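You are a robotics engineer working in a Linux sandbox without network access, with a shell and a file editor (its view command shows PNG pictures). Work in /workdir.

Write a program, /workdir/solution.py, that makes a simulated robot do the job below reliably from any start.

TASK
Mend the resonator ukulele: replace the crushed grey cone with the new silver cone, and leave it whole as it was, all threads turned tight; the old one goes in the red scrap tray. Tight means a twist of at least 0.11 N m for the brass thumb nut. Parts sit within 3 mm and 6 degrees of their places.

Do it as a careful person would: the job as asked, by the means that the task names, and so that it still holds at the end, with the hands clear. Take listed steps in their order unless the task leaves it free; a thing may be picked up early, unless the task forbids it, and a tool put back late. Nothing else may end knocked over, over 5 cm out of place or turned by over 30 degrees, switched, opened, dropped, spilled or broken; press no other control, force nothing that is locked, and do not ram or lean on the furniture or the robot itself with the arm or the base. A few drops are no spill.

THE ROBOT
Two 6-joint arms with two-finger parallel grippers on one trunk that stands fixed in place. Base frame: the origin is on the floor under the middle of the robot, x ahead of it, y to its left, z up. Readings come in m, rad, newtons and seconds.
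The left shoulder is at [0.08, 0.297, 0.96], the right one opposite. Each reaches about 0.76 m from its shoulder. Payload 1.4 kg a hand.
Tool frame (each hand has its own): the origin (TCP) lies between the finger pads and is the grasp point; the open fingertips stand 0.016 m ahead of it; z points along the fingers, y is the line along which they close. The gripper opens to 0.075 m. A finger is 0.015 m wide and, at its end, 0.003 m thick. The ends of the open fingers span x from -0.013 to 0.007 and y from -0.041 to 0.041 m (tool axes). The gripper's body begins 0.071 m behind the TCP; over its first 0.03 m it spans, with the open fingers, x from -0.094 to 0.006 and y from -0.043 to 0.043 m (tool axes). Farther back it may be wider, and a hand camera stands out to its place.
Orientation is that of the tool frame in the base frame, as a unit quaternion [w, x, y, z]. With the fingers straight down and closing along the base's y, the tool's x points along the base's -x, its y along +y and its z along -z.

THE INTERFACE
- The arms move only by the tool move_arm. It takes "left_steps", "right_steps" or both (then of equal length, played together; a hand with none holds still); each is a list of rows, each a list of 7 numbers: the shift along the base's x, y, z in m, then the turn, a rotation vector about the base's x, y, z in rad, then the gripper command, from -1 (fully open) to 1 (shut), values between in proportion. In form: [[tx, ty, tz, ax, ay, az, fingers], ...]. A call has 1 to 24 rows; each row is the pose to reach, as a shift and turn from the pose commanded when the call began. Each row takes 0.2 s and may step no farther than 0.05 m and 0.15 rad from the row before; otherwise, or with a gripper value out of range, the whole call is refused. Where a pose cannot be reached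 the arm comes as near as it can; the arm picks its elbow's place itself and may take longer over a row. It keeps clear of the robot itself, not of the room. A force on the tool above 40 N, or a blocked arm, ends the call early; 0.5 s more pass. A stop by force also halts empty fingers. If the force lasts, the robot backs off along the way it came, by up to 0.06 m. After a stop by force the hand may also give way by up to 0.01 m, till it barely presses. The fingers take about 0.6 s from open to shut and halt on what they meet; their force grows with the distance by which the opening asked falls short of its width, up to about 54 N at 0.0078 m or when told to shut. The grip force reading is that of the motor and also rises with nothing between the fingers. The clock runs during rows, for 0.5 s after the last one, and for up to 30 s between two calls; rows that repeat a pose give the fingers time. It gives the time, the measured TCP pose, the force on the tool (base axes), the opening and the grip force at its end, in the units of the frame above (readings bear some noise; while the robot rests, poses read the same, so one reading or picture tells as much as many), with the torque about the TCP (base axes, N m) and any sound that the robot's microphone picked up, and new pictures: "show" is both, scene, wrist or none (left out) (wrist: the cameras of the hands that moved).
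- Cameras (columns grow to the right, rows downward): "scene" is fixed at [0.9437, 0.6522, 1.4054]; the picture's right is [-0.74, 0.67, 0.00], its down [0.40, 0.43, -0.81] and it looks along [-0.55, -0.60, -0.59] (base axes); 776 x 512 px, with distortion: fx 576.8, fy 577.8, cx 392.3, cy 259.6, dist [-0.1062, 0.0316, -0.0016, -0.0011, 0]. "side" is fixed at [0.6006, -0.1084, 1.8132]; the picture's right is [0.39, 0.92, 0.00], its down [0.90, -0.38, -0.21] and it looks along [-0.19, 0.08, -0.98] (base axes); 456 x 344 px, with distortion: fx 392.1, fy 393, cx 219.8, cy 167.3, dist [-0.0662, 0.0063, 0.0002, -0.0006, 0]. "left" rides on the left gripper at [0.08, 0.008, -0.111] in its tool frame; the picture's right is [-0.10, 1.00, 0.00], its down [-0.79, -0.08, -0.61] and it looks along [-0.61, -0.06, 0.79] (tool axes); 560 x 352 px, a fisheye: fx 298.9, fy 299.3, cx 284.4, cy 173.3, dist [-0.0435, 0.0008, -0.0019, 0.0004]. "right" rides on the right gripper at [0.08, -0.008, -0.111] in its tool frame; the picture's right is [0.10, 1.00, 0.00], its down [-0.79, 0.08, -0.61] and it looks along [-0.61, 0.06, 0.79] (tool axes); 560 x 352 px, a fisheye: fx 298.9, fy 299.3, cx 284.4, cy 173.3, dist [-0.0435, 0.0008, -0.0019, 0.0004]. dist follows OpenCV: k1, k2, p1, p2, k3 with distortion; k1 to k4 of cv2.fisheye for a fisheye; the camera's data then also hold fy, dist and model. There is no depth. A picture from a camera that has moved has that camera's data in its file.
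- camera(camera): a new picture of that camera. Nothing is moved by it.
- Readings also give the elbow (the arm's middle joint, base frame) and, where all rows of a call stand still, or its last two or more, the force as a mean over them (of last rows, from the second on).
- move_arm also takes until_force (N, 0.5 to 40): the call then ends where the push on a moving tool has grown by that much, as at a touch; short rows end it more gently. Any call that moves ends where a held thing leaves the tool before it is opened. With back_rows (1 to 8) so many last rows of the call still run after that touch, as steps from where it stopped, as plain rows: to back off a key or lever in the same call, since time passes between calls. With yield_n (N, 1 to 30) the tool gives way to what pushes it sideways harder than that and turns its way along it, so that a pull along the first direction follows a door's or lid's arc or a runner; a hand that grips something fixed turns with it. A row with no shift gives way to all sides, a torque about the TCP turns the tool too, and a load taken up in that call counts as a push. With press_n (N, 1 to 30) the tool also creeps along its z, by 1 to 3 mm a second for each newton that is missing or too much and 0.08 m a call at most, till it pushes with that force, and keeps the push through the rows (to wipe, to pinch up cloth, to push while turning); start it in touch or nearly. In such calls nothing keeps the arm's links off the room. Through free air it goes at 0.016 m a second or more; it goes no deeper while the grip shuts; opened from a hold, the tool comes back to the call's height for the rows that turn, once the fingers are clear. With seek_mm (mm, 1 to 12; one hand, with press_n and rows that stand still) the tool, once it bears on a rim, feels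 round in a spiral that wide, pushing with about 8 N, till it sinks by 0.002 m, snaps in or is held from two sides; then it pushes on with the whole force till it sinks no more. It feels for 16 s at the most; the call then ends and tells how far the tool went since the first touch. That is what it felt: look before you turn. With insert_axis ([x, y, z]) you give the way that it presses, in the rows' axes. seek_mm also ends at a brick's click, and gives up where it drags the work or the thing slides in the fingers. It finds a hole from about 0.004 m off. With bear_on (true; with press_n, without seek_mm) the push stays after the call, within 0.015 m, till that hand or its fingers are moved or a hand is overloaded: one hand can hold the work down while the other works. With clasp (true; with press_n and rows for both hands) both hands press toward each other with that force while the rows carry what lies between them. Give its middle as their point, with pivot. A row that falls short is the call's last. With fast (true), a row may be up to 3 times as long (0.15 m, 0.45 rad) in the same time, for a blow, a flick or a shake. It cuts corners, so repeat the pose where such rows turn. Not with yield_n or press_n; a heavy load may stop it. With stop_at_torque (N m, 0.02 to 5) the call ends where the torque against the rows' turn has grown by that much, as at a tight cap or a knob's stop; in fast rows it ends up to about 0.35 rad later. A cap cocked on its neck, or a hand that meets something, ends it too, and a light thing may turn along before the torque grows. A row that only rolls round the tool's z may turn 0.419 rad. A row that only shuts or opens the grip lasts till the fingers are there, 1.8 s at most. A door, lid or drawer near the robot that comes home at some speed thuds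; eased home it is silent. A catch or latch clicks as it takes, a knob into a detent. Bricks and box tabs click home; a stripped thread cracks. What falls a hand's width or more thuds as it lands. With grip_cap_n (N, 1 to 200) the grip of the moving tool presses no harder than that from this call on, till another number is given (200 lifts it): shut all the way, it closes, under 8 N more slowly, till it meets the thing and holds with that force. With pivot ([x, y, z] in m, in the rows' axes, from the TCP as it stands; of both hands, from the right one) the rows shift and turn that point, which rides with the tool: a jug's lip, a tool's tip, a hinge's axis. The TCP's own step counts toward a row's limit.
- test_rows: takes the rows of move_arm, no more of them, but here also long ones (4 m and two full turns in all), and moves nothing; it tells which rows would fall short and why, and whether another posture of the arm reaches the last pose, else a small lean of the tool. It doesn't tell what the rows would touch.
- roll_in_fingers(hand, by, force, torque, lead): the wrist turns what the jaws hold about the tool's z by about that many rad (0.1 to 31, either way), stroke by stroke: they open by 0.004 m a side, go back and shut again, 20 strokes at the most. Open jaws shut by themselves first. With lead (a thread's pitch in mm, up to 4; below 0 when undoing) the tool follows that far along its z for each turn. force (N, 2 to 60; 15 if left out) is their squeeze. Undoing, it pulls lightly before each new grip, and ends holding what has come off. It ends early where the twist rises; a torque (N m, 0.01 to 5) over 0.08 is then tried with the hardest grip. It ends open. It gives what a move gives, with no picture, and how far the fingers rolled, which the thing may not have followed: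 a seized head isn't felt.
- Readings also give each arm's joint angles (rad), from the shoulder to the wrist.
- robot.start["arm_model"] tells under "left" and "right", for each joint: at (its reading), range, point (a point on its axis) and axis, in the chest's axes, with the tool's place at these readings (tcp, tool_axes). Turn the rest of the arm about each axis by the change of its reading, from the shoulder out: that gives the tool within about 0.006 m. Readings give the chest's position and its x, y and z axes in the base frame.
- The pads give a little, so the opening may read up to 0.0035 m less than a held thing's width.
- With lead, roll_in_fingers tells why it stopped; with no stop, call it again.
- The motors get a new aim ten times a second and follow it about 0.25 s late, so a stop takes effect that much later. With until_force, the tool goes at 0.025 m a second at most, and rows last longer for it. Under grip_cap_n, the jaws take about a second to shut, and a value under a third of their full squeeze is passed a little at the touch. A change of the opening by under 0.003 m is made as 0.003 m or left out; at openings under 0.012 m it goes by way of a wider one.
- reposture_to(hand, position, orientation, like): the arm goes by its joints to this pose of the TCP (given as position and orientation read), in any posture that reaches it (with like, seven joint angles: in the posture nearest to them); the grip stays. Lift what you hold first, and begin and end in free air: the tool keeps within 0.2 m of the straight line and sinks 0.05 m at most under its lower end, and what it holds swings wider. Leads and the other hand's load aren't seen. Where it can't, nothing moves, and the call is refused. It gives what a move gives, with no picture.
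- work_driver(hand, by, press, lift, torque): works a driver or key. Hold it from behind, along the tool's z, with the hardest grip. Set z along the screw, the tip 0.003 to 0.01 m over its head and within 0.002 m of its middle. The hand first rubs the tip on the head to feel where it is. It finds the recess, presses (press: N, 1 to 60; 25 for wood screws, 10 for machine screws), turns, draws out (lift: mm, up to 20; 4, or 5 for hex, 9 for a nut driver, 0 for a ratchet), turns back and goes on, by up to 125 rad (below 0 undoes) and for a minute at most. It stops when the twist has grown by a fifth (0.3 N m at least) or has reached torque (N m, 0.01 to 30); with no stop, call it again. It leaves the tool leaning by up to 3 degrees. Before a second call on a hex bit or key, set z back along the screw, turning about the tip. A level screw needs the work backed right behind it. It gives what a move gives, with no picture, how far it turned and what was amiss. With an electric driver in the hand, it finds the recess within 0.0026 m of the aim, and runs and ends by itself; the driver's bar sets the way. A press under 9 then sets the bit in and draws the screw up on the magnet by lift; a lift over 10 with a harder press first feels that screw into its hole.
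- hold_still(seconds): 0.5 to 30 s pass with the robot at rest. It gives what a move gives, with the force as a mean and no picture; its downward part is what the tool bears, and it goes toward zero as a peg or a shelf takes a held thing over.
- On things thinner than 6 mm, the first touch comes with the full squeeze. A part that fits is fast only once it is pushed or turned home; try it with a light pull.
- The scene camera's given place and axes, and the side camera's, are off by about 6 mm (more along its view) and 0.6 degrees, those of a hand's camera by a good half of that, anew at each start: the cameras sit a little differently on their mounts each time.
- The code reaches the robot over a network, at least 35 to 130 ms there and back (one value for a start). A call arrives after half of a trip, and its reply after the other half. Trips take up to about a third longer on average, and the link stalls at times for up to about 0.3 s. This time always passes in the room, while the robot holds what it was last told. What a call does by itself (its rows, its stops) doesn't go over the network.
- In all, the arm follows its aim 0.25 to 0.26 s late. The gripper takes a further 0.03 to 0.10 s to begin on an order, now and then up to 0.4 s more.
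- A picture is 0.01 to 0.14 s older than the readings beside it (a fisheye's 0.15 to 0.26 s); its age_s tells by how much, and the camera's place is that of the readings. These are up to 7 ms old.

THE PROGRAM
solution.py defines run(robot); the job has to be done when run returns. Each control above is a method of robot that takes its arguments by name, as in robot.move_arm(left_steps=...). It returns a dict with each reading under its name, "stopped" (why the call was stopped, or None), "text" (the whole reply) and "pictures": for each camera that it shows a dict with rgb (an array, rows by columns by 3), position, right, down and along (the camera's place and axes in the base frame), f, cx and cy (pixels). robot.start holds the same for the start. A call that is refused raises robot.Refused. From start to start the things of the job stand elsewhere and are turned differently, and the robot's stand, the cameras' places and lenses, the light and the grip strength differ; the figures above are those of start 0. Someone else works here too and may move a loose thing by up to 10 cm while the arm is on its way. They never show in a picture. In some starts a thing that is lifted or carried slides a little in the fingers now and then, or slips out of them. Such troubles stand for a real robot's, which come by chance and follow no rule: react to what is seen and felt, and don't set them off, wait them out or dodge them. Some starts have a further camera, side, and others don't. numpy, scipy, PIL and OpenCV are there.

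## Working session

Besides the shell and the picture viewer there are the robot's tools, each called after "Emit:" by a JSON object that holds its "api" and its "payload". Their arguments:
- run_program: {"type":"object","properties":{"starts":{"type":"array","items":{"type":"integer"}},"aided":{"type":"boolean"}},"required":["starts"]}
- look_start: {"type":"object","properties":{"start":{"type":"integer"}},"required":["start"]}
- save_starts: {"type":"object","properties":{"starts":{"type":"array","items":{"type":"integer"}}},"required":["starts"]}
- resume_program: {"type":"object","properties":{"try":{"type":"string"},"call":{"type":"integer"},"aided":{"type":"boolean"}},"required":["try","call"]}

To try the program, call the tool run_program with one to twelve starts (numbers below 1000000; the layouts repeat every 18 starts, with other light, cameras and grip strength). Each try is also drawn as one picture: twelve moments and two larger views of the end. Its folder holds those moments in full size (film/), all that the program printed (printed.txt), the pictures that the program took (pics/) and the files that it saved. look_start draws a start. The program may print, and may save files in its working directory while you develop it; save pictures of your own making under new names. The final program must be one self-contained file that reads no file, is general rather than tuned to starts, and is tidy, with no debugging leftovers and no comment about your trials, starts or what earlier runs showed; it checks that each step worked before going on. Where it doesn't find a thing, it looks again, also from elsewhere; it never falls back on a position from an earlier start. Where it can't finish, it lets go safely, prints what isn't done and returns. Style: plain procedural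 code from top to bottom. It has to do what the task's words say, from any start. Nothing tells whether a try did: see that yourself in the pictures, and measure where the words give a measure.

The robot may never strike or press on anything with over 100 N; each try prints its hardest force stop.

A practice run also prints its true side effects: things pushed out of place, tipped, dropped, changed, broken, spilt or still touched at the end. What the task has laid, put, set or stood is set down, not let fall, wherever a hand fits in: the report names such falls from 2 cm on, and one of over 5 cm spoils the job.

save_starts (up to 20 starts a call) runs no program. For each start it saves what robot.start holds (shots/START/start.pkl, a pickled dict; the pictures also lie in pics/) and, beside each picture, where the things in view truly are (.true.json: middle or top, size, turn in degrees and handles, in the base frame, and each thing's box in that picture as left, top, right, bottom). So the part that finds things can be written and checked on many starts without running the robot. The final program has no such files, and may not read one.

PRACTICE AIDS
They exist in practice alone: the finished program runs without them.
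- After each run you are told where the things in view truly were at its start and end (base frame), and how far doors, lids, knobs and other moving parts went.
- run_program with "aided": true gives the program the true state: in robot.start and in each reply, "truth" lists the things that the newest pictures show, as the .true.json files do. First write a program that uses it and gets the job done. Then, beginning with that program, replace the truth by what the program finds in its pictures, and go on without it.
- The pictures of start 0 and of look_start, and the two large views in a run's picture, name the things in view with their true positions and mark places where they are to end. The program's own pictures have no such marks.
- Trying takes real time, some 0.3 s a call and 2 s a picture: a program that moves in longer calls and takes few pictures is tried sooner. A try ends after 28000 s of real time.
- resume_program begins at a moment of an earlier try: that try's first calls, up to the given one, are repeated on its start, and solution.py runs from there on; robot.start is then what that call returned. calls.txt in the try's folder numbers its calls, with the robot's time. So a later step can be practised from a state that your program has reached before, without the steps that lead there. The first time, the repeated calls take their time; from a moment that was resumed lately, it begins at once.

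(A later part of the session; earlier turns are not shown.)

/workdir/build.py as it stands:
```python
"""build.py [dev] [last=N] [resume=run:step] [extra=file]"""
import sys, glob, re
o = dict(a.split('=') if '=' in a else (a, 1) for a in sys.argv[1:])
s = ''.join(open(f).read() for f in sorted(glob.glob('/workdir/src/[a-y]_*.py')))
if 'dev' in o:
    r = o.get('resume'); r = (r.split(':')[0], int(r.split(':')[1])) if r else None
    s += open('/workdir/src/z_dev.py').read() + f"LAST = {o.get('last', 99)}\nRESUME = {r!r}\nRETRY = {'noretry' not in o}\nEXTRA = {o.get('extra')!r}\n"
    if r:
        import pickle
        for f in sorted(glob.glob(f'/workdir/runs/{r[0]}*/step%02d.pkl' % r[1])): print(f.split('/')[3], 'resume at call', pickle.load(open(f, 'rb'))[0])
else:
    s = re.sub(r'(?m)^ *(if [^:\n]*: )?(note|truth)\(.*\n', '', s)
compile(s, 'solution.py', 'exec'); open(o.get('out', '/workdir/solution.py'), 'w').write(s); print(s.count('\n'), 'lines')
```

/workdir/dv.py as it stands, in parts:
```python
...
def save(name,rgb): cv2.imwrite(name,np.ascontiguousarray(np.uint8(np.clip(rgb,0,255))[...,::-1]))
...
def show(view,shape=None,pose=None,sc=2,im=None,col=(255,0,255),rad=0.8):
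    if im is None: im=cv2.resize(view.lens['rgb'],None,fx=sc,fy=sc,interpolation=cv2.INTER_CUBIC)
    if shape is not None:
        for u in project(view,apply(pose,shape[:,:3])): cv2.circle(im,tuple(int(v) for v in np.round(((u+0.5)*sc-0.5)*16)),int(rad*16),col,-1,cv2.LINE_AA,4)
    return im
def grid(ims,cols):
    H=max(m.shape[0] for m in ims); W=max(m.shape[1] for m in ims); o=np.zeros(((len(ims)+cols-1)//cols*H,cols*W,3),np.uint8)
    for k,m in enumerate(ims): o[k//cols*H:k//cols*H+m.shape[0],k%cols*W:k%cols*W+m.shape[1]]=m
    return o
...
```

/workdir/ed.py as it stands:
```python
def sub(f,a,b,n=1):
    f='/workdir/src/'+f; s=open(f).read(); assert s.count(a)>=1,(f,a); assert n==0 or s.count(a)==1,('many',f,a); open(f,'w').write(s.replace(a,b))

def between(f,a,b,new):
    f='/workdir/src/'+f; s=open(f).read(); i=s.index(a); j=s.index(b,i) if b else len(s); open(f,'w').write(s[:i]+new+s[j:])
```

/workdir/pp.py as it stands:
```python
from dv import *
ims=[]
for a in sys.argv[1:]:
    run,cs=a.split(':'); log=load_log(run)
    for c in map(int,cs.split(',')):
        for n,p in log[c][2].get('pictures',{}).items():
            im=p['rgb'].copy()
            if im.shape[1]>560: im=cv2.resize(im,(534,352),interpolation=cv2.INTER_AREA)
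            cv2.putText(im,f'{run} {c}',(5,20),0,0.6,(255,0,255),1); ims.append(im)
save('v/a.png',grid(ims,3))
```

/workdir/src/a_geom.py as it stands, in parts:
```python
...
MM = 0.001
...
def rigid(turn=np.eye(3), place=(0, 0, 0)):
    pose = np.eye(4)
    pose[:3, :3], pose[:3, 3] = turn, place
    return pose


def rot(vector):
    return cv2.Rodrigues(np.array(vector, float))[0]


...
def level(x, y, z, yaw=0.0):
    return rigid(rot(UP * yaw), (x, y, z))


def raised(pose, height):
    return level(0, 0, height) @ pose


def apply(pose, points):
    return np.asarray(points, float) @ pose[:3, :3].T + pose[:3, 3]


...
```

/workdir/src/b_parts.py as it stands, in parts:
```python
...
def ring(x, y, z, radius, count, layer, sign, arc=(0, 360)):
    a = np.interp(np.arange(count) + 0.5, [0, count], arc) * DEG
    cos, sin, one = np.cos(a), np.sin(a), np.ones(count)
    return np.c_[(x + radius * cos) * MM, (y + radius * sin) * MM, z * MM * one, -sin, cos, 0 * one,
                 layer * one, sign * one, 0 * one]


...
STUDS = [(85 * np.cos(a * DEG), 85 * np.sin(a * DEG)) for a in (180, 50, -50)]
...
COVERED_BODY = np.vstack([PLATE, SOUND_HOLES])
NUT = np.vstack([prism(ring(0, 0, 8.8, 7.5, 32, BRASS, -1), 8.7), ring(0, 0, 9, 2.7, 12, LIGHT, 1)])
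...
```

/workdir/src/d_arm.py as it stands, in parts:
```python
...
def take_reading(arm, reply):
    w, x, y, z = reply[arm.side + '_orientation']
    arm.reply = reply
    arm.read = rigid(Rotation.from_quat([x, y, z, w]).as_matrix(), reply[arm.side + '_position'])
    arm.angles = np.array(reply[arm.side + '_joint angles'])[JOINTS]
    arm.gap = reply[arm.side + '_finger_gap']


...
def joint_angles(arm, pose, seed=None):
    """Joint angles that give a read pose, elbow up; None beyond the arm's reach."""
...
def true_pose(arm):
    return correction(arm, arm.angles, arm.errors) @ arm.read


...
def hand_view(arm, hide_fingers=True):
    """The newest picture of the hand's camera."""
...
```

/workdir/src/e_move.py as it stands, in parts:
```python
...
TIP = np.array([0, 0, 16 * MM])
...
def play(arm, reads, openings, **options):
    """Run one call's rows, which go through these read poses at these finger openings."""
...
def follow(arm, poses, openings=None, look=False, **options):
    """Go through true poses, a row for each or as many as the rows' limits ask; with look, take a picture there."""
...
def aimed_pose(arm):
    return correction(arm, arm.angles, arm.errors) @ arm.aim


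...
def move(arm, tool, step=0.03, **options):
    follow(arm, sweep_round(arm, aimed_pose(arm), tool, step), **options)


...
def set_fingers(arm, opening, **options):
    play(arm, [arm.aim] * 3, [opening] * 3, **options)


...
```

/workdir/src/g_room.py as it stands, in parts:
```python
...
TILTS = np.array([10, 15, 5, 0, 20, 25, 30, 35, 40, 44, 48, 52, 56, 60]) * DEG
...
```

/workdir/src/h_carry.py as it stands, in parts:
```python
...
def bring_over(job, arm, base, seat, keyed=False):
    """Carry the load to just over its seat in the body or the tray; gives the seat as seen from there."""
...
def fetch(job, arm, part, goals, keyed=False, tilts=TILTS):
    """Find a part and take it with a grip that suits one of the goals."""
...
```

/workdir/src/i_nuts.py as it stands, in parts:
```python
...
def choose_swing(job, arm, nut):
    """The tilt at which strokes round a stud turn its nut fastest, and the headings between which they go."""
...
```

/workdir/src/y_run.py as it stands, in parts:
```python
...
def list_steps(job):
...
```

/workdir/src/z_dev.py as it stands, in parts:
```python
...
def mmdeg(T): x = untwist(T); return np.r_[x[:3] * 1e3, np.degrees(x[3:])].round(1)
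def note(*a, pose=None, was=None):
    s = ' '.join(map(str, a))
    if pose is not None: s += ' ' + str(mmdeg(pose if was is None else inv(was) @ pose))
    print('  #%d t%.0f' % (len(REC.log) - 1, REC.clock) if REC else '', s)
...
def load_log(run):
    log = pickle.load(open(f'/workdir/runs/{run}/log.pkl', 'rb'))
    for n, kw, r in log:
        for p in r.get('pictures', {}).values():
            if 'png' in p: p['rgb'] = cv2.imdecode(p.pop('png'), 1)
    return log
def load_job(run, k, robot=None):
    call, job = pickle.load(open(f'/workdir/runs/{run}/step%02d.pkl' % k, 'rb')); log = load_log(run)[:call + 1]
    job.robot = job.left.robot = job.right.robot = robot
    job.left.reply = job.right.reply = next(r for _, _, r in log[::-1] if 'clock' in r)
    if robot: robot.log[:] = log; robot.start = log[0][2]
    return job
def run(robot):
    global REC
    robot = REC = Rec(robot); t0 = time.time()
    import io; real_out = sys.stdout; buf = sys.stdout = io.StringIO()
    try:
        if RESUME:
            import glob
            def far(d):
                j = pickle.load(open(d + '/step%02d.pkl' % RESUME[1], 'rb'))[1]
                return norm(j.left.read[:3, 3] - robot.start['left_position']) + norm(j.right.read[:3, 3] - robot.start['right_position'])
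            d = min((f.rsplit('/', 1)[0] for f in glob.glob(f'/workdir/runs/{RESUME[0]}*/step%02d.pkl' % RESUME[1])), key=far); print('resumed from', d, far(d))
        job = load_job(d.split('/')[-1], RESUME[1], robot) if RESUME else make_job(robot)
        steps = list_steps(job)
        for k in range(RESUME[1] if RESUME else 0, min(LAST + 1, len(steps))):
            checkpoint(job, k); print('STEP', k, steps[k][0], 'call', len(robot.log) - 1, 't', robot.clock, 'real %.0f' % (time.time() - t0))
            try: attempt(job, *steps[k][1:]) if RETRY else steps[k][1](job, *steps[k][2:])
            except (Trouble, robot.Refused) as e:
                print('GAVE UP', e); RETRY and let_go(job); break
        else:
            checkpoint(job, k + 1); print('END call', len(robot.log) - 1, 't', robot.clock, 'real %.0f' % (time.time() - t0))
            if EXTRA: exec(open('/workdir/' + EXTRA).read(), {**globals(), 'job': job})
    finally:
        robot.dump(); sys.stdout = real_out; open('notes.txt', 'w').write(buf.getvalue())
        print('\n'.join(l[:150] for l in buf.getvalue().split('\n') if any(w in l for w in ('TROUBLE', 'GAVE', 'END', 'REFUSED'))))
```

```bash
cd /workdir; ./nt 021_start1 8; echo;  ./nt 021_start13 10
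```

```text
STEP 8 put the bridge back call 159 t 422.5 real 1003
  #159 t422 grip left bridge swing 0 tilt 10 [476.2 238.3 805.   -0.2  -0.3 -64. ]
  #160 t425 sight bridge 0.97 87 [ 0.5 -0.4 -0.2  0.   0.1  0.1]
  #160 t425 grip left bridge swing 0 tilt 10 [476.2 238.3 805.   -0.2  -0.3 -64. ]
  #161 t427 sight bridge 0.94 77 [-0.4 -0.5 -0.5  0.1  0.1  0. ]
  #164 t430 shut bridge 0.0029 53.6 [ 0.2  0.6  0.1 -0.1  0.2  0.2]
        TRUE bridge [0.465, 0.439, 0.761] -71.0  0.753
  #165 t432 held bridge 1.0 45 [-0.1  0.9 -0.7  1.3 -0.1 -0.2]
  #166 t434 held bridge 0.98 44 [ 0.   0.3 -0.3  0.6  0.1  0.1]
  #166 t434 sight body 0.99 145 [-0.6 -0.4  0.1 -0.1 -0.1  0.1]
  #168 t437 held bridge 0.89 40 [ 0.  -0.1  0.3  0.3 -0.  -0.1]
  #168 t437 sight body 0.99 154 [-0.3 -0.1 -0.8 -0.  -0.2  0.1]
  #171 t439 press bridge [0.9, -0.3, 8.9] [ 0.1  1.  -0.3  0.1 -0.  -0. ]
        TRUE bridge [0.469, 0.237, 0.813] -64.0 2 0.804
        TRUE bridge [0.469, 0.237, 0.813] -64.0  0.805
  #173 t443 sight body 1.0 153 [ 1.9 -0.7  0.9 -0.1 -0.3 -0.3]
  #173 t443 seated bridge 0.94 [-0.1  0.8 -0.8  0.6 -0.2  0. ]
STEP 9 put the cover plate back call 173 t 443.1 real 1039
  #173 t443 grip left cover plate swing 0 tilt 10 [475.2 237.  798.2  -0.3  -0.2 -64.1]
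  #174 t446 sight cover plate 0.95 466 [ 1.2 -0.1 -0.8  0.  -0.6 -0.2]
  #174 t446 grip left cover plate swing 0 tilt 10 [475.2 237.  798.2  -0.3  -0.2 -64.1]
  #175 t448 sight cover plate 0.94 395 [-0.9 -0.4  0.5  0.1 -0.5  0.2]
  #178 t451 shut cover plate 0.0197 32.5 [-0.3  0.5  0.1 -0.1  0.3 -0.2]
        TRUE plate [0.294, 0.1, 0.768] -129.0  0.753
  #179 t453 held cover plate 0.92 362 [ 0.1  0.   0.2  0.1 -0.6  0. ]
  #180 t456 held cover plate 0.94 372 [-0.  0. -0.  0.  0.  0.]
  #180 t456 sight body 0.97 34 [-1.   0.2  0.8 -0.  -0.1  0.2]
  #182 t458 held cover plate 0.94 373 [-0. -0.  0. -0.  0. -0.]
  #182 t458 sight body 0.97 61 [-0.2  0.4 -0.3 -0.2  0.  -0.1]
  #185 t461 press cover plate [0.4, -0.6, -1.0] [-0.5 -0.2  1.2 -0.1 -0.3 -0.2]
  #186 t462 press cover plate [1.2, -1.0, 6.5] [-0.3 -0.9 -0.8 -0.  -0.2 -0.2]
        TRUE plate [0.468, 0.237, 0.813] -64.0  0.798
        TRUE plate [0.468, 0.237, 0.813] -64.0  0.798
  #188 t465 sight body 0.97 67 [ 0.8 -0.1  0.7 -0.1 -0.  -0.2]
  #188 t465 seated cover plate 0.96 [-0.2 -0.5 -0.5  0.1 -0.3 -0.1]
STEP 10 screw on thumb nut 1 call 188 t 465.4 real 1067
  #188 t465 swing 10 -116 112
  #188 t465 grip left thumb nut swing -20 tilt 10 [438.5 314.2 806.3  -0.1   0.1 -64.2]
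  #189 t468 sight thumb nut 0.91 40 [ 0.7  0.2  0.1 -0.  -0.  -0. ]
  #189 t468 grip left thumb nut swing -20 tilt 10 [438.5 314.2 806.3  -0.1   0.1 -64.2]
  #190 t470 sight thumb nut 0.93 41 [ 0.   1.2  0.3 -0.1  0.  -0. ]
  #193 t474 shut thumb nut 0.0148 27.1 [ 0.   1.7  0.5 -0.9  0.3  0.3]
        TRUE nut [0.421, 0.367, 0.757] -137.0 1 0.753 | nut [0.504, 0.384, 0.744] 120.0  0.74 | nut [0.425, 0.073, 0.744] -53.0  0.74
  #194 t475 held thumb nut 0.98 43 [ 0.2  0.1  0.1 -1.  -0.   0. ]
  #195 t477 held thumb nut 0.86 38 [-0.1  0.4 -0.2  1.9 -0.  -0. ]
  #195 t477 sight body 0.91 458 [-1.8 -0.7 -1.9  0.   0.1  0.1]
  #197 t479 held thumb nut 1.0 44 [-0.1  0.3  0.   1.7  0.1  0. ]
  #197 t479 sight body 0.83 355 [-1.1  0.1  0.3  0.2  0.2  0.2]
  #200 t482 press thumb nut [-1.5, -0.6, 10.2] [-1.1 -0.3  3.   0.3  0.2 -0.4]
  #201 t485 press thumb nut [0.8, -0.9, 8.3] [-0.3 -3.2  1.  -0.2  0.1 -0.1]
        TRUE nut [0.434, 0.313, 0.812] -113.0 20 0.804 | nut [0.504, 0.384, 0.744] 120.0  0.74 | nut [0.425, 0.073, 0.744] -53.0  0.74
GAVE UP the thumb nut is not between the fingers

STEP 10 screw on thumb nut 1 call 206 t 498.7 real 1143
  #206 t499 swing 10 -108 116
  #206 t499 grip left thumb nut swing -60 tilt 10 [406.4 152.9 805.2  -0.3   0.  -54.6]
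  #207 t504 sight thumb nut 1.0 44 [ 1.7  0.2 -0.1 -0.   0.  -0. ]
  #207 t504 grip left thumb nut swing 0 tilt 10 [406.4 152.9 805.2  -0.3   0.  -54.6]
  #208 t507 sight thumb nut 0.98 43 [ 0.5  0.9 -0.1 -0.   0.   0. ]
  #211 t510 shut thumb nut 0.015 41.0 [ 0.5  0.2  0.4 -0.1  0.4  0.1]
        TRUE nut [0.425, 0.218, 0.758] 37.0  0.754 | nut [0.328, 0.121, 0.744] 14.0  0.74 | nut [0.344, 0.163, 0.744] 149.0  0.74
  #212 t512 held thumb nut 1.0 44 [ 0.1 -0.2 -0.1 -0.7 -0.1  0. ]
  #213 t514 held thumb nut 1.0 44 [-0.1 -0.1 -0.3  0.2 -0.  -0. ]
  #213 t514 sight body 0.88 309 [-1.1 -2.1 -1.5 -0.2  0.1  0. ]
  #215 t516 held thumb nut 0.77 34 [-0.1  0.2  0.1  0.3 -0.  -0. ]
  #215 t516 sight body 0.83 189 [ 0.3 -1.   0.3  0.1 -0.1 -0.1]
  #218 t519 press thumb nut [-0.7, -0.3, 6.1] [-0.9  0.2 -0.2 -0.1  0.3 -0.1]
  #219 t522 press thumb nut [0.0, -1.3, 7.9] [ 0.3  0.4 -0.1  0.1  0.3  0.2]
        TRUE nut [0.412, 0.152, 0.81] 28.0  0.805 | nut [0.328, 0.121, 0.744] 14.0  0.74 | nut [0.344, 0.163, 0.744] 149.0  0.74
  #231 t567 spun 10 0.0146 35.7 [0.6, 0.5, 0.1]
  #234 t572 REPLY stopped in row 4 (left hand): the torque grew by the amount asked; the commanded pose is now the measured one ['stopped in row 4 (left hand): the torque
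  #234 t572 tighten 0.32 True 0.0139 30.0
  #237 t577 REPLY stopped in row 5 (left hand): the torque grew by the amount asked; the commanded pose is now the measured one ['stopped in row 5 (left hand): the torque
  #237 t577 tighten 0.37 True 0.0139 32.6
  #240 t581 sight body 0.84 262 [-0.1  0.1  0.8  0.1  0.  -0. ]
  #240 t581 nut height 0.64 28 1.9
        TRUE body [0.483, 0.053, 0.774] -54.0  0.74 | nut [0.411, 0.153, 0.805] 4.0  0.8 | nut [0.328, 0.121, 0.744] 14.0  0.74 | nut [0.344, 0.163, 0.744] 149.0  0.74
STEP 11 screw on thumb nut 2 call 240 t 581.2 real 1281
  #240 t581 swing 20 -72 72
  #240 t581 grip left thumb nut swing 0 tilt 20 [537.5  75.7 805.1   0.1  -0.1 -54.7]
  #241 t584 sight thumb nut 1.0 44 [-0.9  0.8 -0.2 -0.  -0.   0. ]
  #241 t584 grip left thumb nut swing 0 tilt 20 [537.5  75.7 805.1   0.1  -0.1 -54.7]
  #242 t586 sight thumb nut 1.0 44 [ 0.7 -0.4 -0.7  0.   0.   0. ]
  #245 t590 shut thumb nut 0.015 40.5 [-0.2  0.2  0.  -0.2 -0.  -0.8]
        TRUE nut [0.411, 0.153, 0.805] 4.0  0.8 | nut [0.328, 0.121, 0.758] 14.0  0.754 | nut [0.344, 0.163, 0.744] 149.0  0.74
  #246 t591 held thumb nut 0.98 43 [ 0.1 -1.5  0.2 -1.  -0.1  0. ]
  #247 t594 held thumb nut 0.98 43 [-0.  -0.  -0.2  0.8 -0.  -0. ]
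  #247 t594 sight body 0.96 230 [-0.1  2.4 -1.7 -0.1  0.1  0.5]
  #249 t596 held thumb nut 0.95 42 [ 0.   0.2  0.1  0.1 -0.  -0. ]
  #249 t596 sight body 0.84 272 [ 0.9  1.9  3.2  0.2 -0.2 -0.1]
  #252 t599 press thumb nut [0.5, -0.6, 0.8] [-0.4 -1.7  1.7 -0.1  0.3  0.9]
  #253 t602 press thumb nut [-0.4, 0.0, 2.6] [ 0.2 -2.4  1.5 -0.3  0.6  0.9]
  #254 t604 press thumb nut [0.0, 1.0, 4.2] [-1.6 -3.6  1.3 -0.2  0.5  0.6]
        TRUE nut [0.411, 0.153, 0.805] 4.0  0.8 | nut [0.55, 0.076, 0.813] 24.0 1 0.808 | nut [0.344, 0.163, 0.744] 149.0  0.74
GAVE UP the thumb nut is not between the fingers
```

```bash
cd /workdir; cat > t40.py <<'E'
from dv import *
for run,step,cs,ni in (('021_start13',11,range(241,258),1),('021_start1',10,range(189,205),0)):
    log=load_log(run); job=load_job(run,step); arm=job.left
    for c in cs:
        n,kw,r=log[c]; take_reading(arm,r); T=true_pose(arm)
        tr=[(t['centre'],t.get('tilt')) for t in r.get('truth',[]) if 'nut' in t['name']]
        print(c,len(kw.get('left_steps',[])),'tip',(apply(T,TIP)*1e3).round(1),'gap',r['left_finger_gap'],'F',r['left_ft_force'],list(r.get('pictures',{})),tr[ni] if len(tr)>ni else tr)
    print([t for t in log[cs[0]][2]['truth'] if 'plate' in t['name'] or 'nut' in t['name']][:2])
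E
python3 t40.py; python3 pp.py 021_start13:247,249 021_start1:197 021_start4:169,170 021_start10:137
```

```text
241 7 tip [282.6 148.2 870.6] gap 0.0279 F [0.6, -0.4, 0.9] ['left'] ([0.328, 0.121, 0.744], 0)
242 7 tip [323.  117.4 767.9] gap 0.0279 F [-0.2, -0.4, 0.6] ['left'] ([0.328, 0.121, 0.744], 0)
243 2 tip [322.6 118.7 742.9] gap 0.0279 F [0.4, -0.5, 0.8] [] ([0.328, 0.121, 0.744], 0)
244 2 tip [321.4 119.2 742.4] gap 0.0279 F [-0.2, -0.3, 0.3] [] ([0.328, 0.121, 0.744], 0)
245 3 tip [322.1 119.2 742.6] gap 0.015 F [0.2, -0.2, -0.3] [] ([0.329, 0.121, 0.745], 0)
246 5 tip [321.3 118.8 756.6] gap 0.015 F [0.1, 0.4, -1.2] ['left'] ([0.328, 0.121, 0.758], 0)
247 11 tip [539.   71.8 870.3] gap 0.015 F [3.2, -1.4, 0.3] ['left'] ([0.543, 0.073, 0.869], 1)
248 1 tip [539.8  75.9 869.6] gap 0.015 F [1.2, -0.8, -0.6] [] ([0.544, 0.076, 0.869], 1)
249 4 tip [537.7  77.8 815.8] gap 0.015 F [2.6, -1.4, -0.9] ['left'] ([0.542, 0.078, 0.815], 1)
250 1 tip [540.8  77.8 814.3] gap 0.015 F [3.1, -0.3, 0.1] [] ([0.545, 0.078, 0.814], 1)
251 2 tip [545.1  75.8 819.7] gap 0.015 F [-2.1, 0.5, -0.5] [] ([0.55, 0.076, 0.82], 1)
252 1 tip [543.7  76.6 812.6] gap 0.015 F [0.5, -0.6, 0.8] [] ([0.548, 0.076, 0.813], 0)
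253 11 tip [544.6  76.8 812.4] gap 0.015 F [-0.4, 0.0, 2.6] [] ([0.549, 0.076, 0.813], 1)
254 11 tip [544.9  74.6 812.2] gap 0.015 F [0.0, 1.0, 4.2] [] ([0.55, 0.076, 0.813], 1)
255 5 tip [547.   74.2 812.6] gap 0.015 F [-0.9, -0.5, 1.4] [] ([0.551, 0.075, 0.813], 1)
256 3 tip [546.5  74.6 810.1] gap 0.0228 F [0.8, 0.1, 0.2] [] ([0.556, 0.074, 0.806], 47)
257 14 tip [542.1  75.6 806.6] gap 0.0119 F [-3.6, 1.3, -0.5] [] ([0.637, 0.127, 0.747], 90)
[{'name': 'silver cover plate', 'centre': [0.461, 0.084, 0.813], 'size': [0.189, 0.189, 0.03], 'yaw': -54.0, 'tilt': 0, 'foot_top_z': [0.798, 0.828], 'handles': [[0.461, 0.084, 0.826]]}, {'name': 'brass thumb nut', 'centre': [0.411, 0.153, 0.805], 'size': [0.016, 0.016, 0.009], 'yaw': 4.0, 'tilt': 0, 'foot_top_z': [0.8, 0.809]}]
189 8 tip [407.1 372.9 870. ] gap 0.0316 F [1.1, 0.4, -0.1] ['left'] ([0.422, 0.366, 0.744], 0)
190 6 tip [430.1 369.2 771.6] gap 0.0278 F [-0.1, 0.3, -0.3] ['left'] ([0.422, 0.366, 0.744], 0)
191 2 tip [428.6 370.8 745.2] gap 0.0275 F [-0.2, 0.8, 2.0] [] ([0.422, 0.366, 0.744], 0)
192 2 tip [428.7 370.5 744.7] gap 0.0273 F [-1.0, 3.9, 6.1] [] ([0.422, 0.366, 0.744], 0)
193 3 tip [428.6 369.6 743.3] gap 0.0148 F [-1.1, 0.1, 3.6] [] ([0.423, 0.369, 0.745], 0)
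194 5 tip [427.6 369.3 757.3] gap 0.0148 F [1.1, -0.1, -0.8] ['left'] ([0.421, 0.367, 0.757], 1)
195 7 tip [438.1 312.3 868.1] gap 0.0148 F [-0.3, 0.4, 1.2] ['left'] ([0.432, 0.31, 0.869], 1)
196 1 tip [435.6 313.8 867.6] gap 0.0148 F [1.9, 1.3, -1.3] [] ([0.429, 0.312, 0.868], 1)
197 4 tip [438.  314.6 817. ] gap 0.0148 F [1.3, -1.0, 0.3] ['left'] ([0.432, 0.312, 0.818], 1)
198 1 tip [437.  315.5 811.2] gap 0.0148 F [1.5, -0.9, -0.7] [] ([0.431, 0.313, 0.812], 2)
199 2 tip [438.3 316.2 812.3] gap 0.0148 F [-1.2, -0.4, -0.6] [] ([0.432, 0.313, 0.813], 2)
200 1 tip [438.5 315.1 810.9] gap 0.0148 F [-1.5, -0.6, 10.2] [] ([0.433, 0.313, 0.813], 2)
201 11 tip [441.3 316.1 808.9] gap 0.0142 F [0.8, -0.9, 8.3] [] ([0.434, 0.313, 0.812], 20)
202 5 tip [440.3 312.3 808.7] gap 0.0142 F [-1.0, -1.1, 5.3] [] ([0.433, 0.31, 0.812], 20)
203 3 tip [440.3 310.6 809.5] gap 0.0232 F [-0.1, -0.1, -0.2] [] ([0.436, 0.305, 0.809], 82)
204 17 tip [435.3 316.9 801.8] gap 0.0122 F [-1.6, -0.3, 0.4] [] ([0.445, 0.42, 0.747], 90)
[{'name': 'silver cover plate', 'centre': [0.468, 0.237, 0.813], 'size': [0.189, 0.189, 0.03], 'yaw': -64.0, 'tilt': 0, 'foot_top_z': [0.798, 0.827], 'handles': [[0.468, 0.237, 0.826]]}, {'name': 'brass thumb nut', 'centre': [0.422, 0.366, 0.744], 'size': [0.016, 0.016, 0.009], 'yaw': -140.0, 'tilt': 0, 'foot_top_z': [0.74, 0.749]}]
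```

View /workdir/v/a.png

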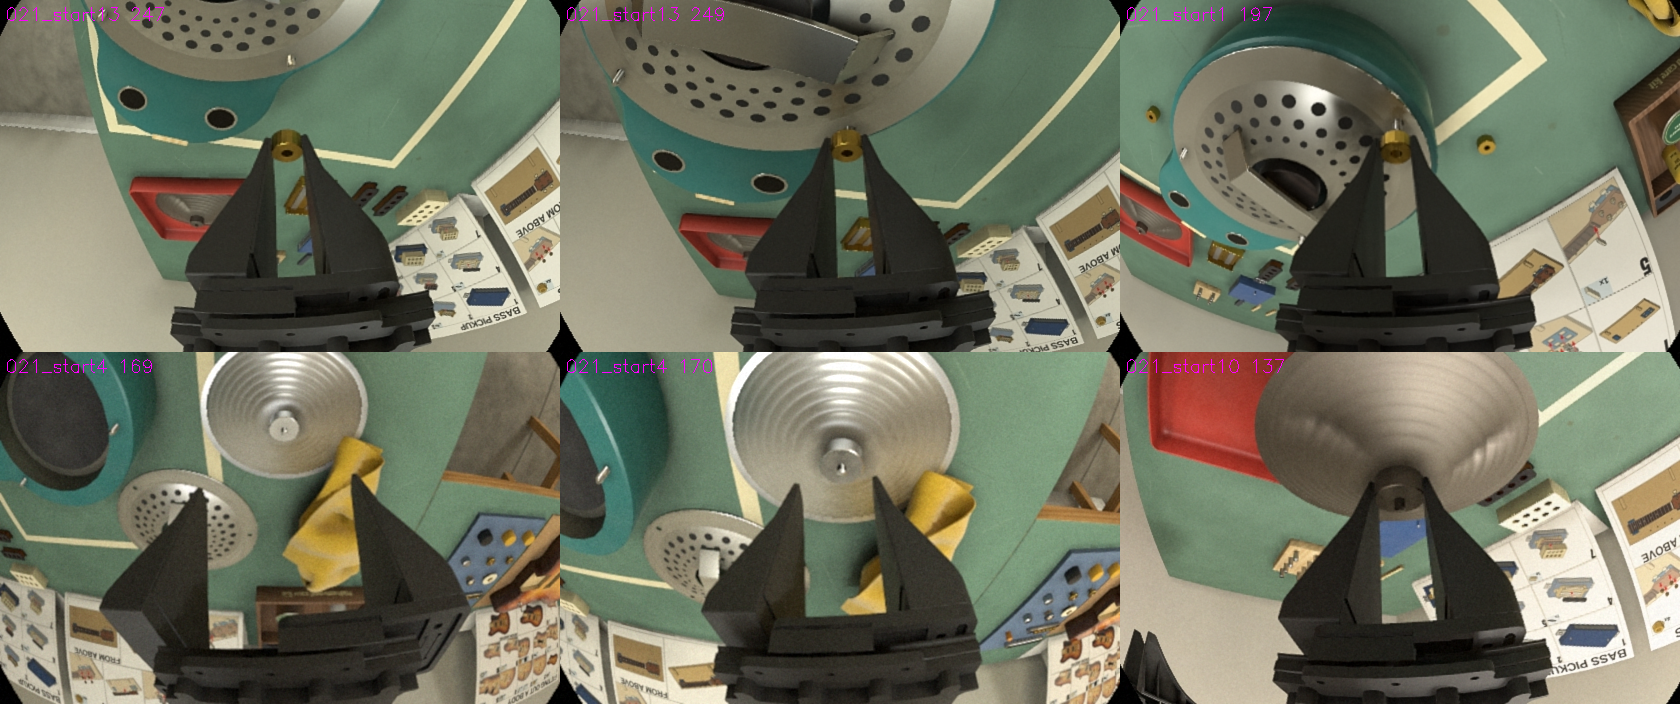

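```bash
cd /workdir; cat > t41.py <<'E'
from dv import *
import sys
def series(run):
    log=pickle.load(open(f'/workdir/runs/{run}/log.pkl','rb')); job=pickle.load(open(f'/workdir/runs/{run}/step00.pkl','rb'))[1]; arm=job.left
    aim=arm.aim; out=[]; take_reading(arm,log[0][2])
    for c,(n,kw,r) in enumerate(log):
        if n!='move_arm' or 'left_steps' not in kw or 'clock' not in r: continue
        rows=np.array(kw['left_steps']); poses=[rigid(rot(w[3:6])@aim[:3,:3],aim[:3,3]+w[:3]) for w in rows]
        q0=arm.angles; take_reading(arm,r); 
        qs=[];s=q0
        for p in [aim]+poses:
            s2=joint_angles(arm,p,s); s=s if s2 is None else s2; qs.append(s)
        aim=poses[-1]
        qr=joint_angles(arm,arm.read,arm.angles)
        out.append(dict(c=c,q0=q0,qs=np.array(qs),q=arm.angles,qr=qr,aim=aim,read=arm.read,F=r['left_ft_force'],stopped=r['stopped'],fast=kw.get('fast'),gap=arm.gap))
        if r['stopped'] or ('out of reach' in r['text'] and norm((aim-arm.read)[:3,3])>.004): aim=arm.read
    return out
if __name__=='__main__':
    np.set_printoptions(precision=1,suppress=True,linewidth=200)
    for run,a,b in (('021_start13',241,256),('021_start1',189,202)):
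        for o in series(run):
            if a<=o['c']<=b: print(o['c'],'dcmd',(o['qs'][-1]-o['qs'][0])*1e3,'dq',(o['q']-o['q0'])*1e3,'e',(o['qr']-o['qs'][-1])*1e3,'xyz',(o['read']-o['aim'])[:3,3]*1e3)
E
python3 t41.py
```

```text
241 dcmd [ 196.9 -602.1  577.1 -151.    -0.8   -5. ] dq [ 192. -598.  569. -142.   -2.   -5.] e [-6.5  3.4 -5.8  5.1 -0.1  9.8] xyz [1.1 0.9 0.5]
242 dcmd [   3.   429.9   13.5 -442.5   -0.    -0.1] dq [   9.  431.   12. -450.    0.    2.] e [-1.   6.2 -6.3 -2.8  1.  11.2] xyz [ 1.8 -1.3 -0.4]
243 dcmd [  -2.2   88.1   22.  -109.9   -0.7   -2.1] dq [  -2.   84.   27. -105.    0.   -2.] e [-0.1 -0.1 -1.2 -1.   3.6 14.1] xyz [ 0.6 -0.4  0.3]
244 dcmd [ 0.  -0.9  3.7 -2.7 -0.   0. ] dq [ 0. -2.  3. -1.  0.  0.] e [ 0.4  0.6 -0.9 -0.3  2.8 12.2] xyz [ 0.1 -0.4  0. ]
245 dcmd [0. 0. 0. 0. 0. 0.] dq [ 0.  2. -2.  0.  0.  0.] e [-1.   1.1 -4.   2.5  2.7 13.4] xyz [ 0.8 -0.4  0.3]
246 dcmd [ -0.  -51.  -16.2  67.1  -0.   -0. ] dq [  2. -49. -12.  63.   0.   0.] e [ 1.4  3.6  0.4 -2.3  2.7 13.8] xyz [-0.6 -0.3 -1.1]
247 dcmd [ -165.5   599.4 -1525.2   942.3    -0.1     2.1] dq [ -163.   612. -1555.   958.     0.     5.] e [  4.9  14.7 -28.2  13.    3.1  15.7] xyz [ 0.7 -3.4  0.2]
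248 dcmd [ -6.5 -13.5  26.6 -23.9  -2.    3.9] dq [-8. -7. 14. -7. -4.  0.] e [  2.5  24.  -45.   32.9   0.8  10.1] xyz [-0.3 -1.7 -0.5]
249 dcmd [   0.    18.1  176.8 -194.9   -0.     0. ] dq [  -2.    0.  215. -213.    0.    0.] e [ 0.8  4.  -4.4 12.1  0.9 12.3] xyz [-2.4  0.2 -1.3]
250 dcmd [ -1.4  -0.6   7.8 -16.3   0.2  -4.1] dq [ -2.  -1.  10. -25.  -1.  -2.] e [-0.9 -0.7  7.  -2.1 -1.  15.2] xyz [-1.4  0.3 -1.6]
251 dcmd [ -0.8   6.2 -17.6  11.4  -0.3  -0.7] dq [  0.   1. -23.   7.   1.   0.] e [-0.1  0.2 -8.3  2.  -1.2 13.8] xyz [ 1.2 -1.4  2.3]
252 dcmd [  0.    7.1  18.9 -26.    0.1   0. ] dq [ -2.   4.  20. -17.  -1.   0.] e [ 0.2 -3.9 -5.3  7.6  0.5 16.1] xyz [-0.2 -0.7  3.2]
253 dcmd [-0.   0.1 -0.1  0.   0.   0. ] dq [-1.  2.  0. -4. -6.  0.] e [-3.  -3.8 -3.9  2.7 -5.8 15.7] xyz [ 0.8 -0.4  3. ]
254 dcmd [ 0.  -0.1  0.2 -0.1  0.   0. ] dq [ 3.  3. -7.  0.  2. -1.] e [  1.5   3.2 -16.3   8.7  -3.3  13.7] xyz [ 1.  -2.6  2.8]
255 dcmd [  -34.8   158.4  -315.4   327.8  -300.6 -1007.3] dq [  -35.   152.  -302.   315.  -300. -1004.] e [  1.1  -8.2   5.3 -11.9  -3.6  18.7] xyz [ 1.2 -2.2  3.2]
256 dcmd [0. 0. 0. 0. 0. 0.] dq [ 0.  7. -6.  5.  2.  2.] e [ 0.9  1.6 -4.6 -5.2 -3.3 18.8] xyz [ 0.8 -1.9  0.7]
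189 dcmd [-322.  -291.5  357.7  -97.5 -160.3 -934.6] dq [-325. -283.  337.  -80. -150. -927.] e [ -2.9  10.1 -13.8   8.    5.5   4.1] xyz [ 1.3  2.  -0. ]
190 dcmd [  19.8  250.8   66.4 -318.3    3.6   21.6] dq [  21.  232.   80. -321.    0.   11.] e [-2.5 -7.2 -3.   6.9  1.7 -9.1] xyz [0.6 1.7 3.1]
191 dcmd [ -1.1  54.7  26.9 -81.6  -0.2  -1.1] dq [ -3.  56.  33. -93.   3.   0.] e [-5.  -7.5  6.5 -7.1  4.5 -7.7] xyz [0.2 3.  1.4]
192 dcmd [ 7.6  1.6  4.6 -6.6  1.2  7.5] dq [ 5.  0.  4. -5.  9.  3.] e [ -6.9  -7.8   2.4  -3.   14.1 -12.3] xyz [0.5 5.6 2.3]
193 dcmd [0. 0. 0. 0. 0. 0.] dq [ 3.  9. -9.  7.  4.  2.] e [-3.8  0.8 -5.8  4.2 16.4 -9.4] xyz [0.5 4.7 0.9]
194 dcmd [ -7.7 -37.6 -16.2  54.2  -1.3  -7.6] dq [ -5. -33. -14.  52. -13.  -2.] e [-1.2  5.2 -1.8  0.5  6.2 -2.2] xyz [-0.6  1.5 -1.4]
195 dcmd [ 141.8 -147.6 -256.3  417.6   74.4  339.5] dq [ 145. -163. -234.  402.   60.  337.] e [  0.2  -7.1  18.6 -13.7 -10.6  -7.5] xyz [-1.8 -1.6 -1.9]
196 dcmd [ -2.  -38.8  57.4 -54.    3.3  -0.1] dq [ -2. -31.  49. -42.   7.   0.] e [ 1.4  0.   9.9 -0.9 -6.  -4.7] xyz [-2.9 -1.4 -2.3]
197 dcmd [   0.    72.6  114.4 -186.9    0.     0. ] dq [  -1.   73.  107. -185.    0.    2.] e [-0.7 -0.7  2.6 -0.9 -6.2 -4.8] xyz [-0.6 -0.6 -0.3]
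198 dcmd [ -0.5 -20.2  52.8 -63.6   5.    2.3] dq [  0. -14.  50. -61.   5.   1.] e [-0.   4.4  0.5  1.1 -5.2 -5.5] xyz [-1.  -0.6 -1.6]
199 dcmd [-1.6  0.4 -8.1  7.7 -0.3 -1.6] dq [-2.  0. -7.  3.  0.  0.] e [-0.1  4.5  2.9 -3.4 -5.  -3.5] xyz [-0.8 -0.7 -2.2]
200 dcmd [  0.   14.6  13.2 -27.8   0.   -0. ] dq [ 2.  5. -2. -2.  0.  0.] e [  2.7  -5.4 -11.4  22.9  -4.6  -2.8] xyz [-0.6 -1.7  4.4]
201 dcmd [-0. -0.  0. -0. -0. -0.] dq [ -2.   4.   4. -17.   2.   4.] e [ 1.2 -0.8 -9.4  6.  -2.6 -0.5] xyz [ 2.1 -0.8  2.3]
202 dcmd [   3.5    2.3   -8.2   83.1 -193.1 -981.9] dq [   7.   -4.    2.   77. -203. -962.] e [  4.   -5.   -1.8   2.4 -13.2  19.8] xyz [ 0.2 -4.2  2.1]
```

```bash
cd /workdir; cat > replay.py <<'E'
"""replay(run, step): runs the step against the logged replies; hook(call, job) is called before each call is served"""
from dv import *
import dv
class Replay:
    class Refused(Exception): pass
    def __init__(s, log, at, upto, hook): s.full=log; s.log=log[:at+1]; s.start=log[0][2]; s.upto=upto; s.hook=hook; s.clock=0
    def __getattr__(s, n):
        def g(**kw):
            c=len(s.log)
            if s.hook: s.hook(c-1)
            if c>s.upto or c>=len(s.full): raise StopIteration
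            s.log.append(s.full[c]); s.clock=s.full[c][2].get('clock',0); return s.full[c][2]
        return g
def replay(run, step, upto=10**6, hook=None, quiet=False):
    log=load_log(run); call=pickle.load(open(f'/workdir/runs/{run}/step%02d.pkl' % step,'rb'))[0]
    job=load_job(run,step); R=Replay(log,call,upto,(lambda c:hook(c,job,log)) if hook else None); job.robot=job.left.robot=job.right.robot=R; dv.REC=R
    import io,contextlib
    try:
        with contextlib.redirect_stdout(io.StringIO()) if quiet else contextlib.nullcontext():
            for st in list_steps(job)[step:]: st[1](job,*st[2:])
    except StopIteration: pass
    except Trouble as e:
        import traceback; traceback.print_exc(limit=-5)
    return job,log
E
cat > t42.py <<'E'
from replay import *
ims=[]
def hook(c,job,log):
    if c in (247,249):
        arm=job.left; v=hand_view(arm,False); nut=job.nuts[1]; P=true_pose(arm)@arm.held
        im=show(v,COVERED_BODY,job.body.pose,sc=3); 
        show(v,NUT,P,3,im,(0,255,255)); show(v,np.vstack([ring(x,y,10,2.5,12,0,0) for x,y in STUDS]),job.body.pose,3,im,(255,0,0))
        ims.append(im[:600,100:1300]); print('NUT',P[:3,3]*1e3,'stud',(job.body.pose@nut.seat)[:3,3]*1e3,mmdeg(job.body.pose), 'held',mmdeg(arm.held))
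replay('021_start13',11,250,hook)
save('v/a.png',grid(ims,1))
replay('021_start10',6)
E
python3 t42.py 2>&1 | cut -c1-200 | grep -v TRUE | grep -v "^  #1[23]"
```

```text
Traceback (most recent call last):
  File "/workdir/replay.py", line 20, in replay
    for st in list_steps(job)[step:]: st[1](job,*st[2:])
                                      ~~~~~^^^^^^^^^^^^^
  File "/workdir/src/y_run.py", line 70, in scrap_old_cone
    lower_onto(arm, bring_over(job, arm, job.tray, tray_seat(job, arm)))
                    ~~~~~~~~~~^^^^^^^^^^^^^^^^^^^^^^^^^^^^^^^^^^^^^^^^^
  File "/workdir/src/h_carry.py", line 103, in bring_over
    move(arm, at_cruise(base.pose @ turned @ inv(arm.held)))
    ~~~~^^^^^^^^^^^^^^^^^^^^^^^^^^^^^^^^^^^^^^^^^^^^^^^^^^^^
  File "/workdir/src/e_move.py", line 96, in move
    follow(arm, sweep_round(arm, aimed_pose(arm), tool, step), **options)
    ~~~~~~^^^^^^^^^^^^^^^^^^^^^^^^^^^^^^^^^^^^^^^^^^^^^^^^^^^^^^^^^^^^^^^
  File "/workdir/src/e_move.py", line 60, in follow
    raise Trouble('a pose is out of reach')
dv.Trouble: a pose is out of reach
  #240 t0 swing 20 -72 72
  #240 t0 grip left thumb nut swing 0 tilt 20 [537.5  75.7 805.1   0.1  -0.1 -54.7]
  #241 t584 sight thumb nut 1.0 44 [-0.9  0.8 -0.2 -0.  -0.   0. ]
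  #241 t584 grip left thumb nut swing 0 tilt 20 [537.5  75.7 805.1   0.1  -0.1 -54.7]
  #242 t586 sight thumb nut 1.0 44 [ 0.7 -0.4 -0.7  0.   0.   0. ]
  #245 t590 shut thumb nut 0.015 40.5 [-0.2  0.2  0.  -0.2 -0.  -0.8]
  #246 t591 held thumb nut 1.0 29 [ 0.1 -1.6  0.1 -1.  -0.   0. ]
  #247 t594 held thumb nut 1.0 28 [ 0.   0.  -0.1  0.6 -0.  -0. ]
  #247 t594 sight body 0.96 230 [-0.1  2.4 -1.7 -0.1  0.1  0.5]
NUT [538.347  72.255 866.217] stud [539.458  77.915 803.088] [454.7  84.1 796.2  -0.    0.1 -54.1] held [   2.1    0.1   19.5 -115.7 -117.5   20.2]
  #249 t596 held thumb nut 1.0 28 [ 0.   0.2  0.   0.1 -0.   0. ]
  #249 t596 sight body 0.84 272 [ 0.9  1.9  3.2  0.2 -0.2 -0.1]
NUT [536.788  78.294 811.867] stud [541.461  78.082 806.899] [456.7  84.4 799.4   0.1  -0.3 -54.3] held [   2.2    0.1   19.4 -115.7 -117.4   20.3]
```

View /workdir/v/a.png

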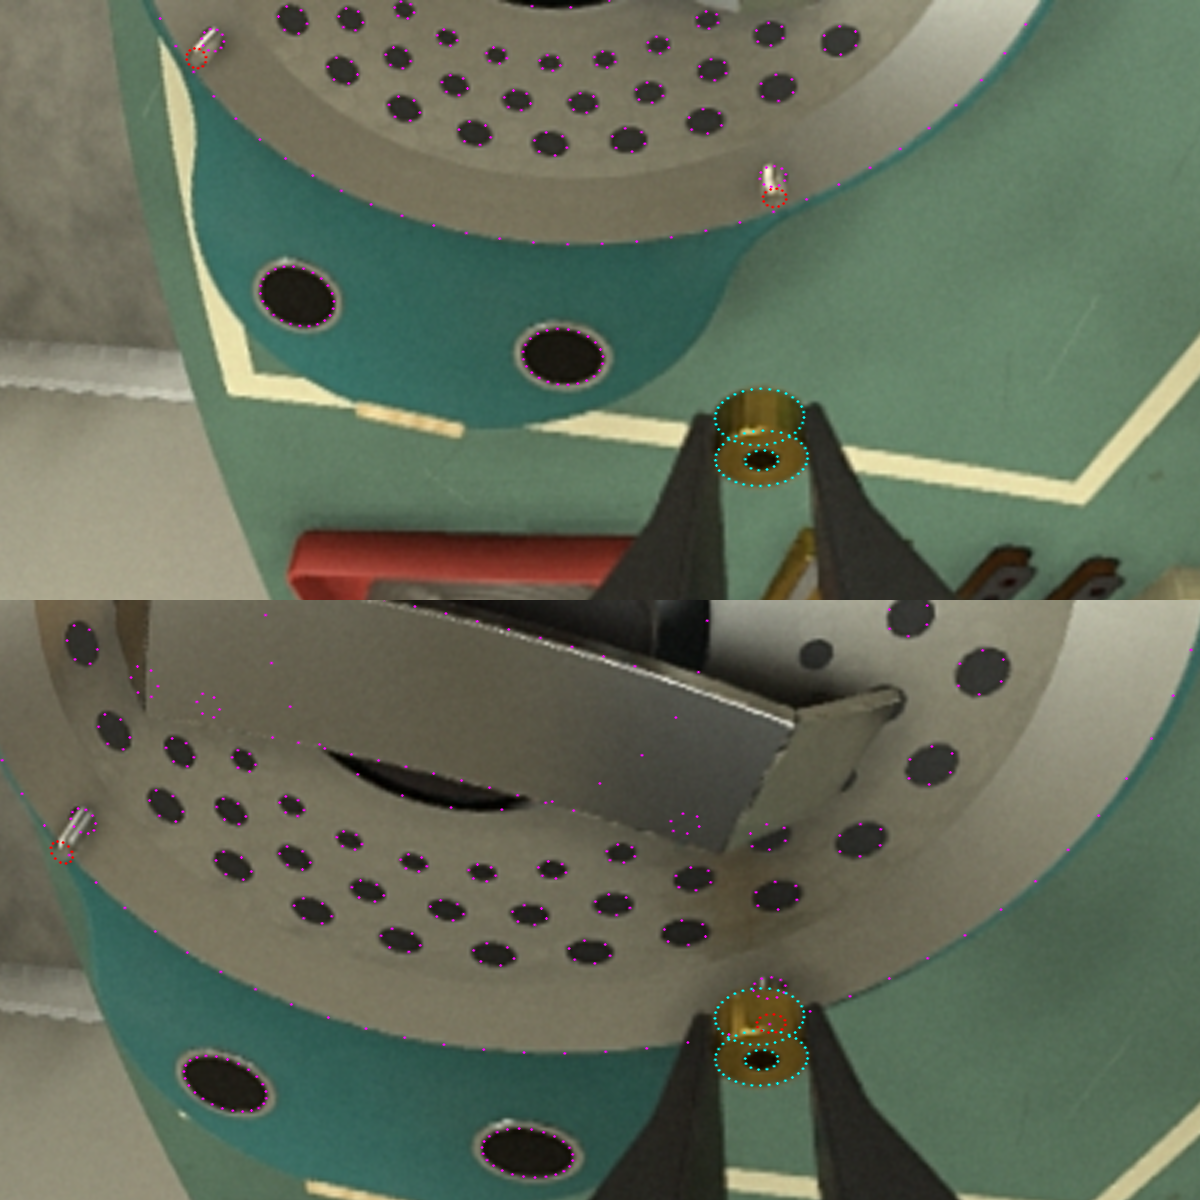

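```bash
cd /workdir; python3 - <<'E'
from ed import *
sub('z_dev.py',"        steps = list_steps(job)\n","        steps = list_steps(job); k = 90\n")
E
cat > x1.py <<'E'
arm, nut = job.left, job.nuts[1]
swing = choose_swing(job, arm, nut)
fetch(job, arm, nut, lambda: [job.body.pose @ nut.seat], tilts=[swing.tilt, *TILTS])
set_fingers(arm, 7 * MM)
def tn():
    t = [t for t in arm.reply['truth'] if 'nut' in t['name']][1]; return t['centre'], t['tilt']
def servo(tool, gains):
    move(arm, tool, 0.015); trim = np.zeros(3); out = []
    for g in gains:
        miss = (tool - true_pose(arm))[:3, 3]; out.append(miss * 1e3)
        trim += g * miss; follow(arm, [level(*trim) @ tool] * 2)
    out.append((tool - true_pose(arm))[:3, 3] * 1e3); note('servo', *out); return level(*trim)
for k, (dx, dy) in enumerate([(0, 0), (2, 0), (0, 2.5), (-3, 0), (2, -3), (0, 0)]):
    goal = bring_over(job, arm, job.body, nut.seat)
    trim = servo(level(dx * MM, dy * MM, 5.5 * MM) @ goal @ inv(arm.held), (0.8, 0.6, 0.6))
    note('OFFSET', dx, dy, tn())
    try: play(arm, [arm.aim] * 2, [arm.opening] * 2, press_n=5, seek_mm=5, insert_axis=[0, 0, -1])
    except Trouble as e: note(e)
    note('after seek', tn(), (true_pose(arm) @ arm.held - goal)[:3, 3] * 1e3, arm.reply['left_ft_force'], arm.gap)
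    arm.aim = arm.read; a = arm.aim; ps = []
    for x, y in ((4, 0), (-4, 0), (0, 4), (0, -4)):
        play(arm, [level(x * MM, y * MM, 0) @ a] * 2, [arm.opening] * 2); ps.append((arm.read - a)[:3, 3] * 1e3)
    play(arm, [a] * 2, [arm.opening] * 2)
    note('wiggle', *ps, tn())
    move(arm, raised(aimed_pose(arm), 20 * MM))
E
python3 build.py dev noretry last=10 resume=021_start13:11 extra=x1.py
```

```text
021_start13 resume at call 240
1507 lines
```

Emit:
{"api": "resume_program", "payload": {"try": "021_start13", "call": 240, "aided": true}}

```text
start 13: the program crashed; ended at 723 s after 68 calls; force stops 0; side effects: ru nut1 is still touched; picture: runs/022_start13/film.png
truly, at the start (base frame, m): teal resonator ukulele body middle [0.484, 0.053, 0.774], turned -54.0 degrees; new silver cone middle [0.324, 0.266, 0.758], turned -46.0 degrees; round wooden bridge middle [0.462, 0.083, 0.813], turned -54.0 degrees; silver cover plate middle [0.462, 0.083, 0.813], turned -54.0 degrees; brass thumb nut middle [0.413, 0.152, 0.805], turned -54.0 degrees; brass thumb nut middle [0.547, 0.077, 0.805], turned -54.0 degrees; brass thumb nut middle [0.441, 0.001, 0.805], turned -54.0 degrees; crushed grey cone middle [0.462, 0.083, 0.792], turned -54.0 degrees; scrap top [0.757, -0.21, 0.744], turned -35.0 degrees; polishing cloth middle [0.399, 0.441, 0.76], its own corners [[0.434, 0.419, 0.741], [0.437, 0.508, 0.741], [0.456, 0.414, 0.765], [0.289, 0.379, 0.741]], 22% lying open
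truly, at the end (base frame, m): teal resonator ukulele body middle [0.478, 0.064, 0.774], turned -48.0 degrees; new silver cone middle [0.453, 0.091, 0.792], turned -61.0 degrees; round wooden bridge middle [0.453, 0.092, 0.813], turned -47.0 degrees; silver cover plate middle [0.452, 0.092, 0.813], turned -48.0 degrees; brass thumb nut middle [0.395, 0.154, 0.805], turned 11.0 degrees; brass thumb nut middle [0.529, 0.1, 0.811], turned 41.0 degrees; brass thumb nut middle [0.344, 0.163, 0.744], turned 149.0 degrees; crushed grey cone middle [0.75, -0.21, 0.762], turned -91.0 degrees; scrap top [0.757, -0.21, 0.744], turned -35.0 degrees; brass baseplate middle [0.815, -0.037, 0.747], turned -45.0 degrees; wound coil middle [0.868, 0.03, 0.746], turned -45.0 degrees; polishing cloth middle [0.399, 0.441, 0.76], its own corners [[0.434, 0.419, 0.741], [0.437, 0.508, 0.741], [0.456, 0.414, 0.765], [0.289, 0.379, 0.741]], 22% lying open; wound coil middle [0.909, 0.071, 0.746], turned -45.0 degrees; red scrap tray middle [0.757, -0.21, 0.754], turned -35.0 degrees; cream pickup cover middle [0.967, 0.122, 0.752], turned -45.0 degrees
END call 240 t 0 real 0
Traceback (most recent call last):
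  File "solution.py", line 1500, in run
    if EXTRA: exec(open('/workdir/' + EXTRA).read(), {**globals(), 'job': job})
              ~~~~^^^^^^^^^^^^^^^^^^^^^^^^^^^^^^^^^^^^^^^^^^^^^^^^^^^^^^^^^^^^^
  File "<string>", line 15, in <module>
  File "<string>", line 11, in servo
  File "solution.py", line 524, in follow
    play(arm, reads, gaps, **options, **({'show': 'wrist'} if look else {}))
    ~~~~^^^^^^^^^^^^^^^^^^^^^^^^^^^^^^^^^^^^^^^^^^^^^^^^^^^^^^^^^^^^^^^^^^^^
  File "solution.py", line 503, in play
    raise Trouble(stopped or 'the arm did not get where it was sent')
<run_path>.Trouble: the arm did not get where it was sent
```

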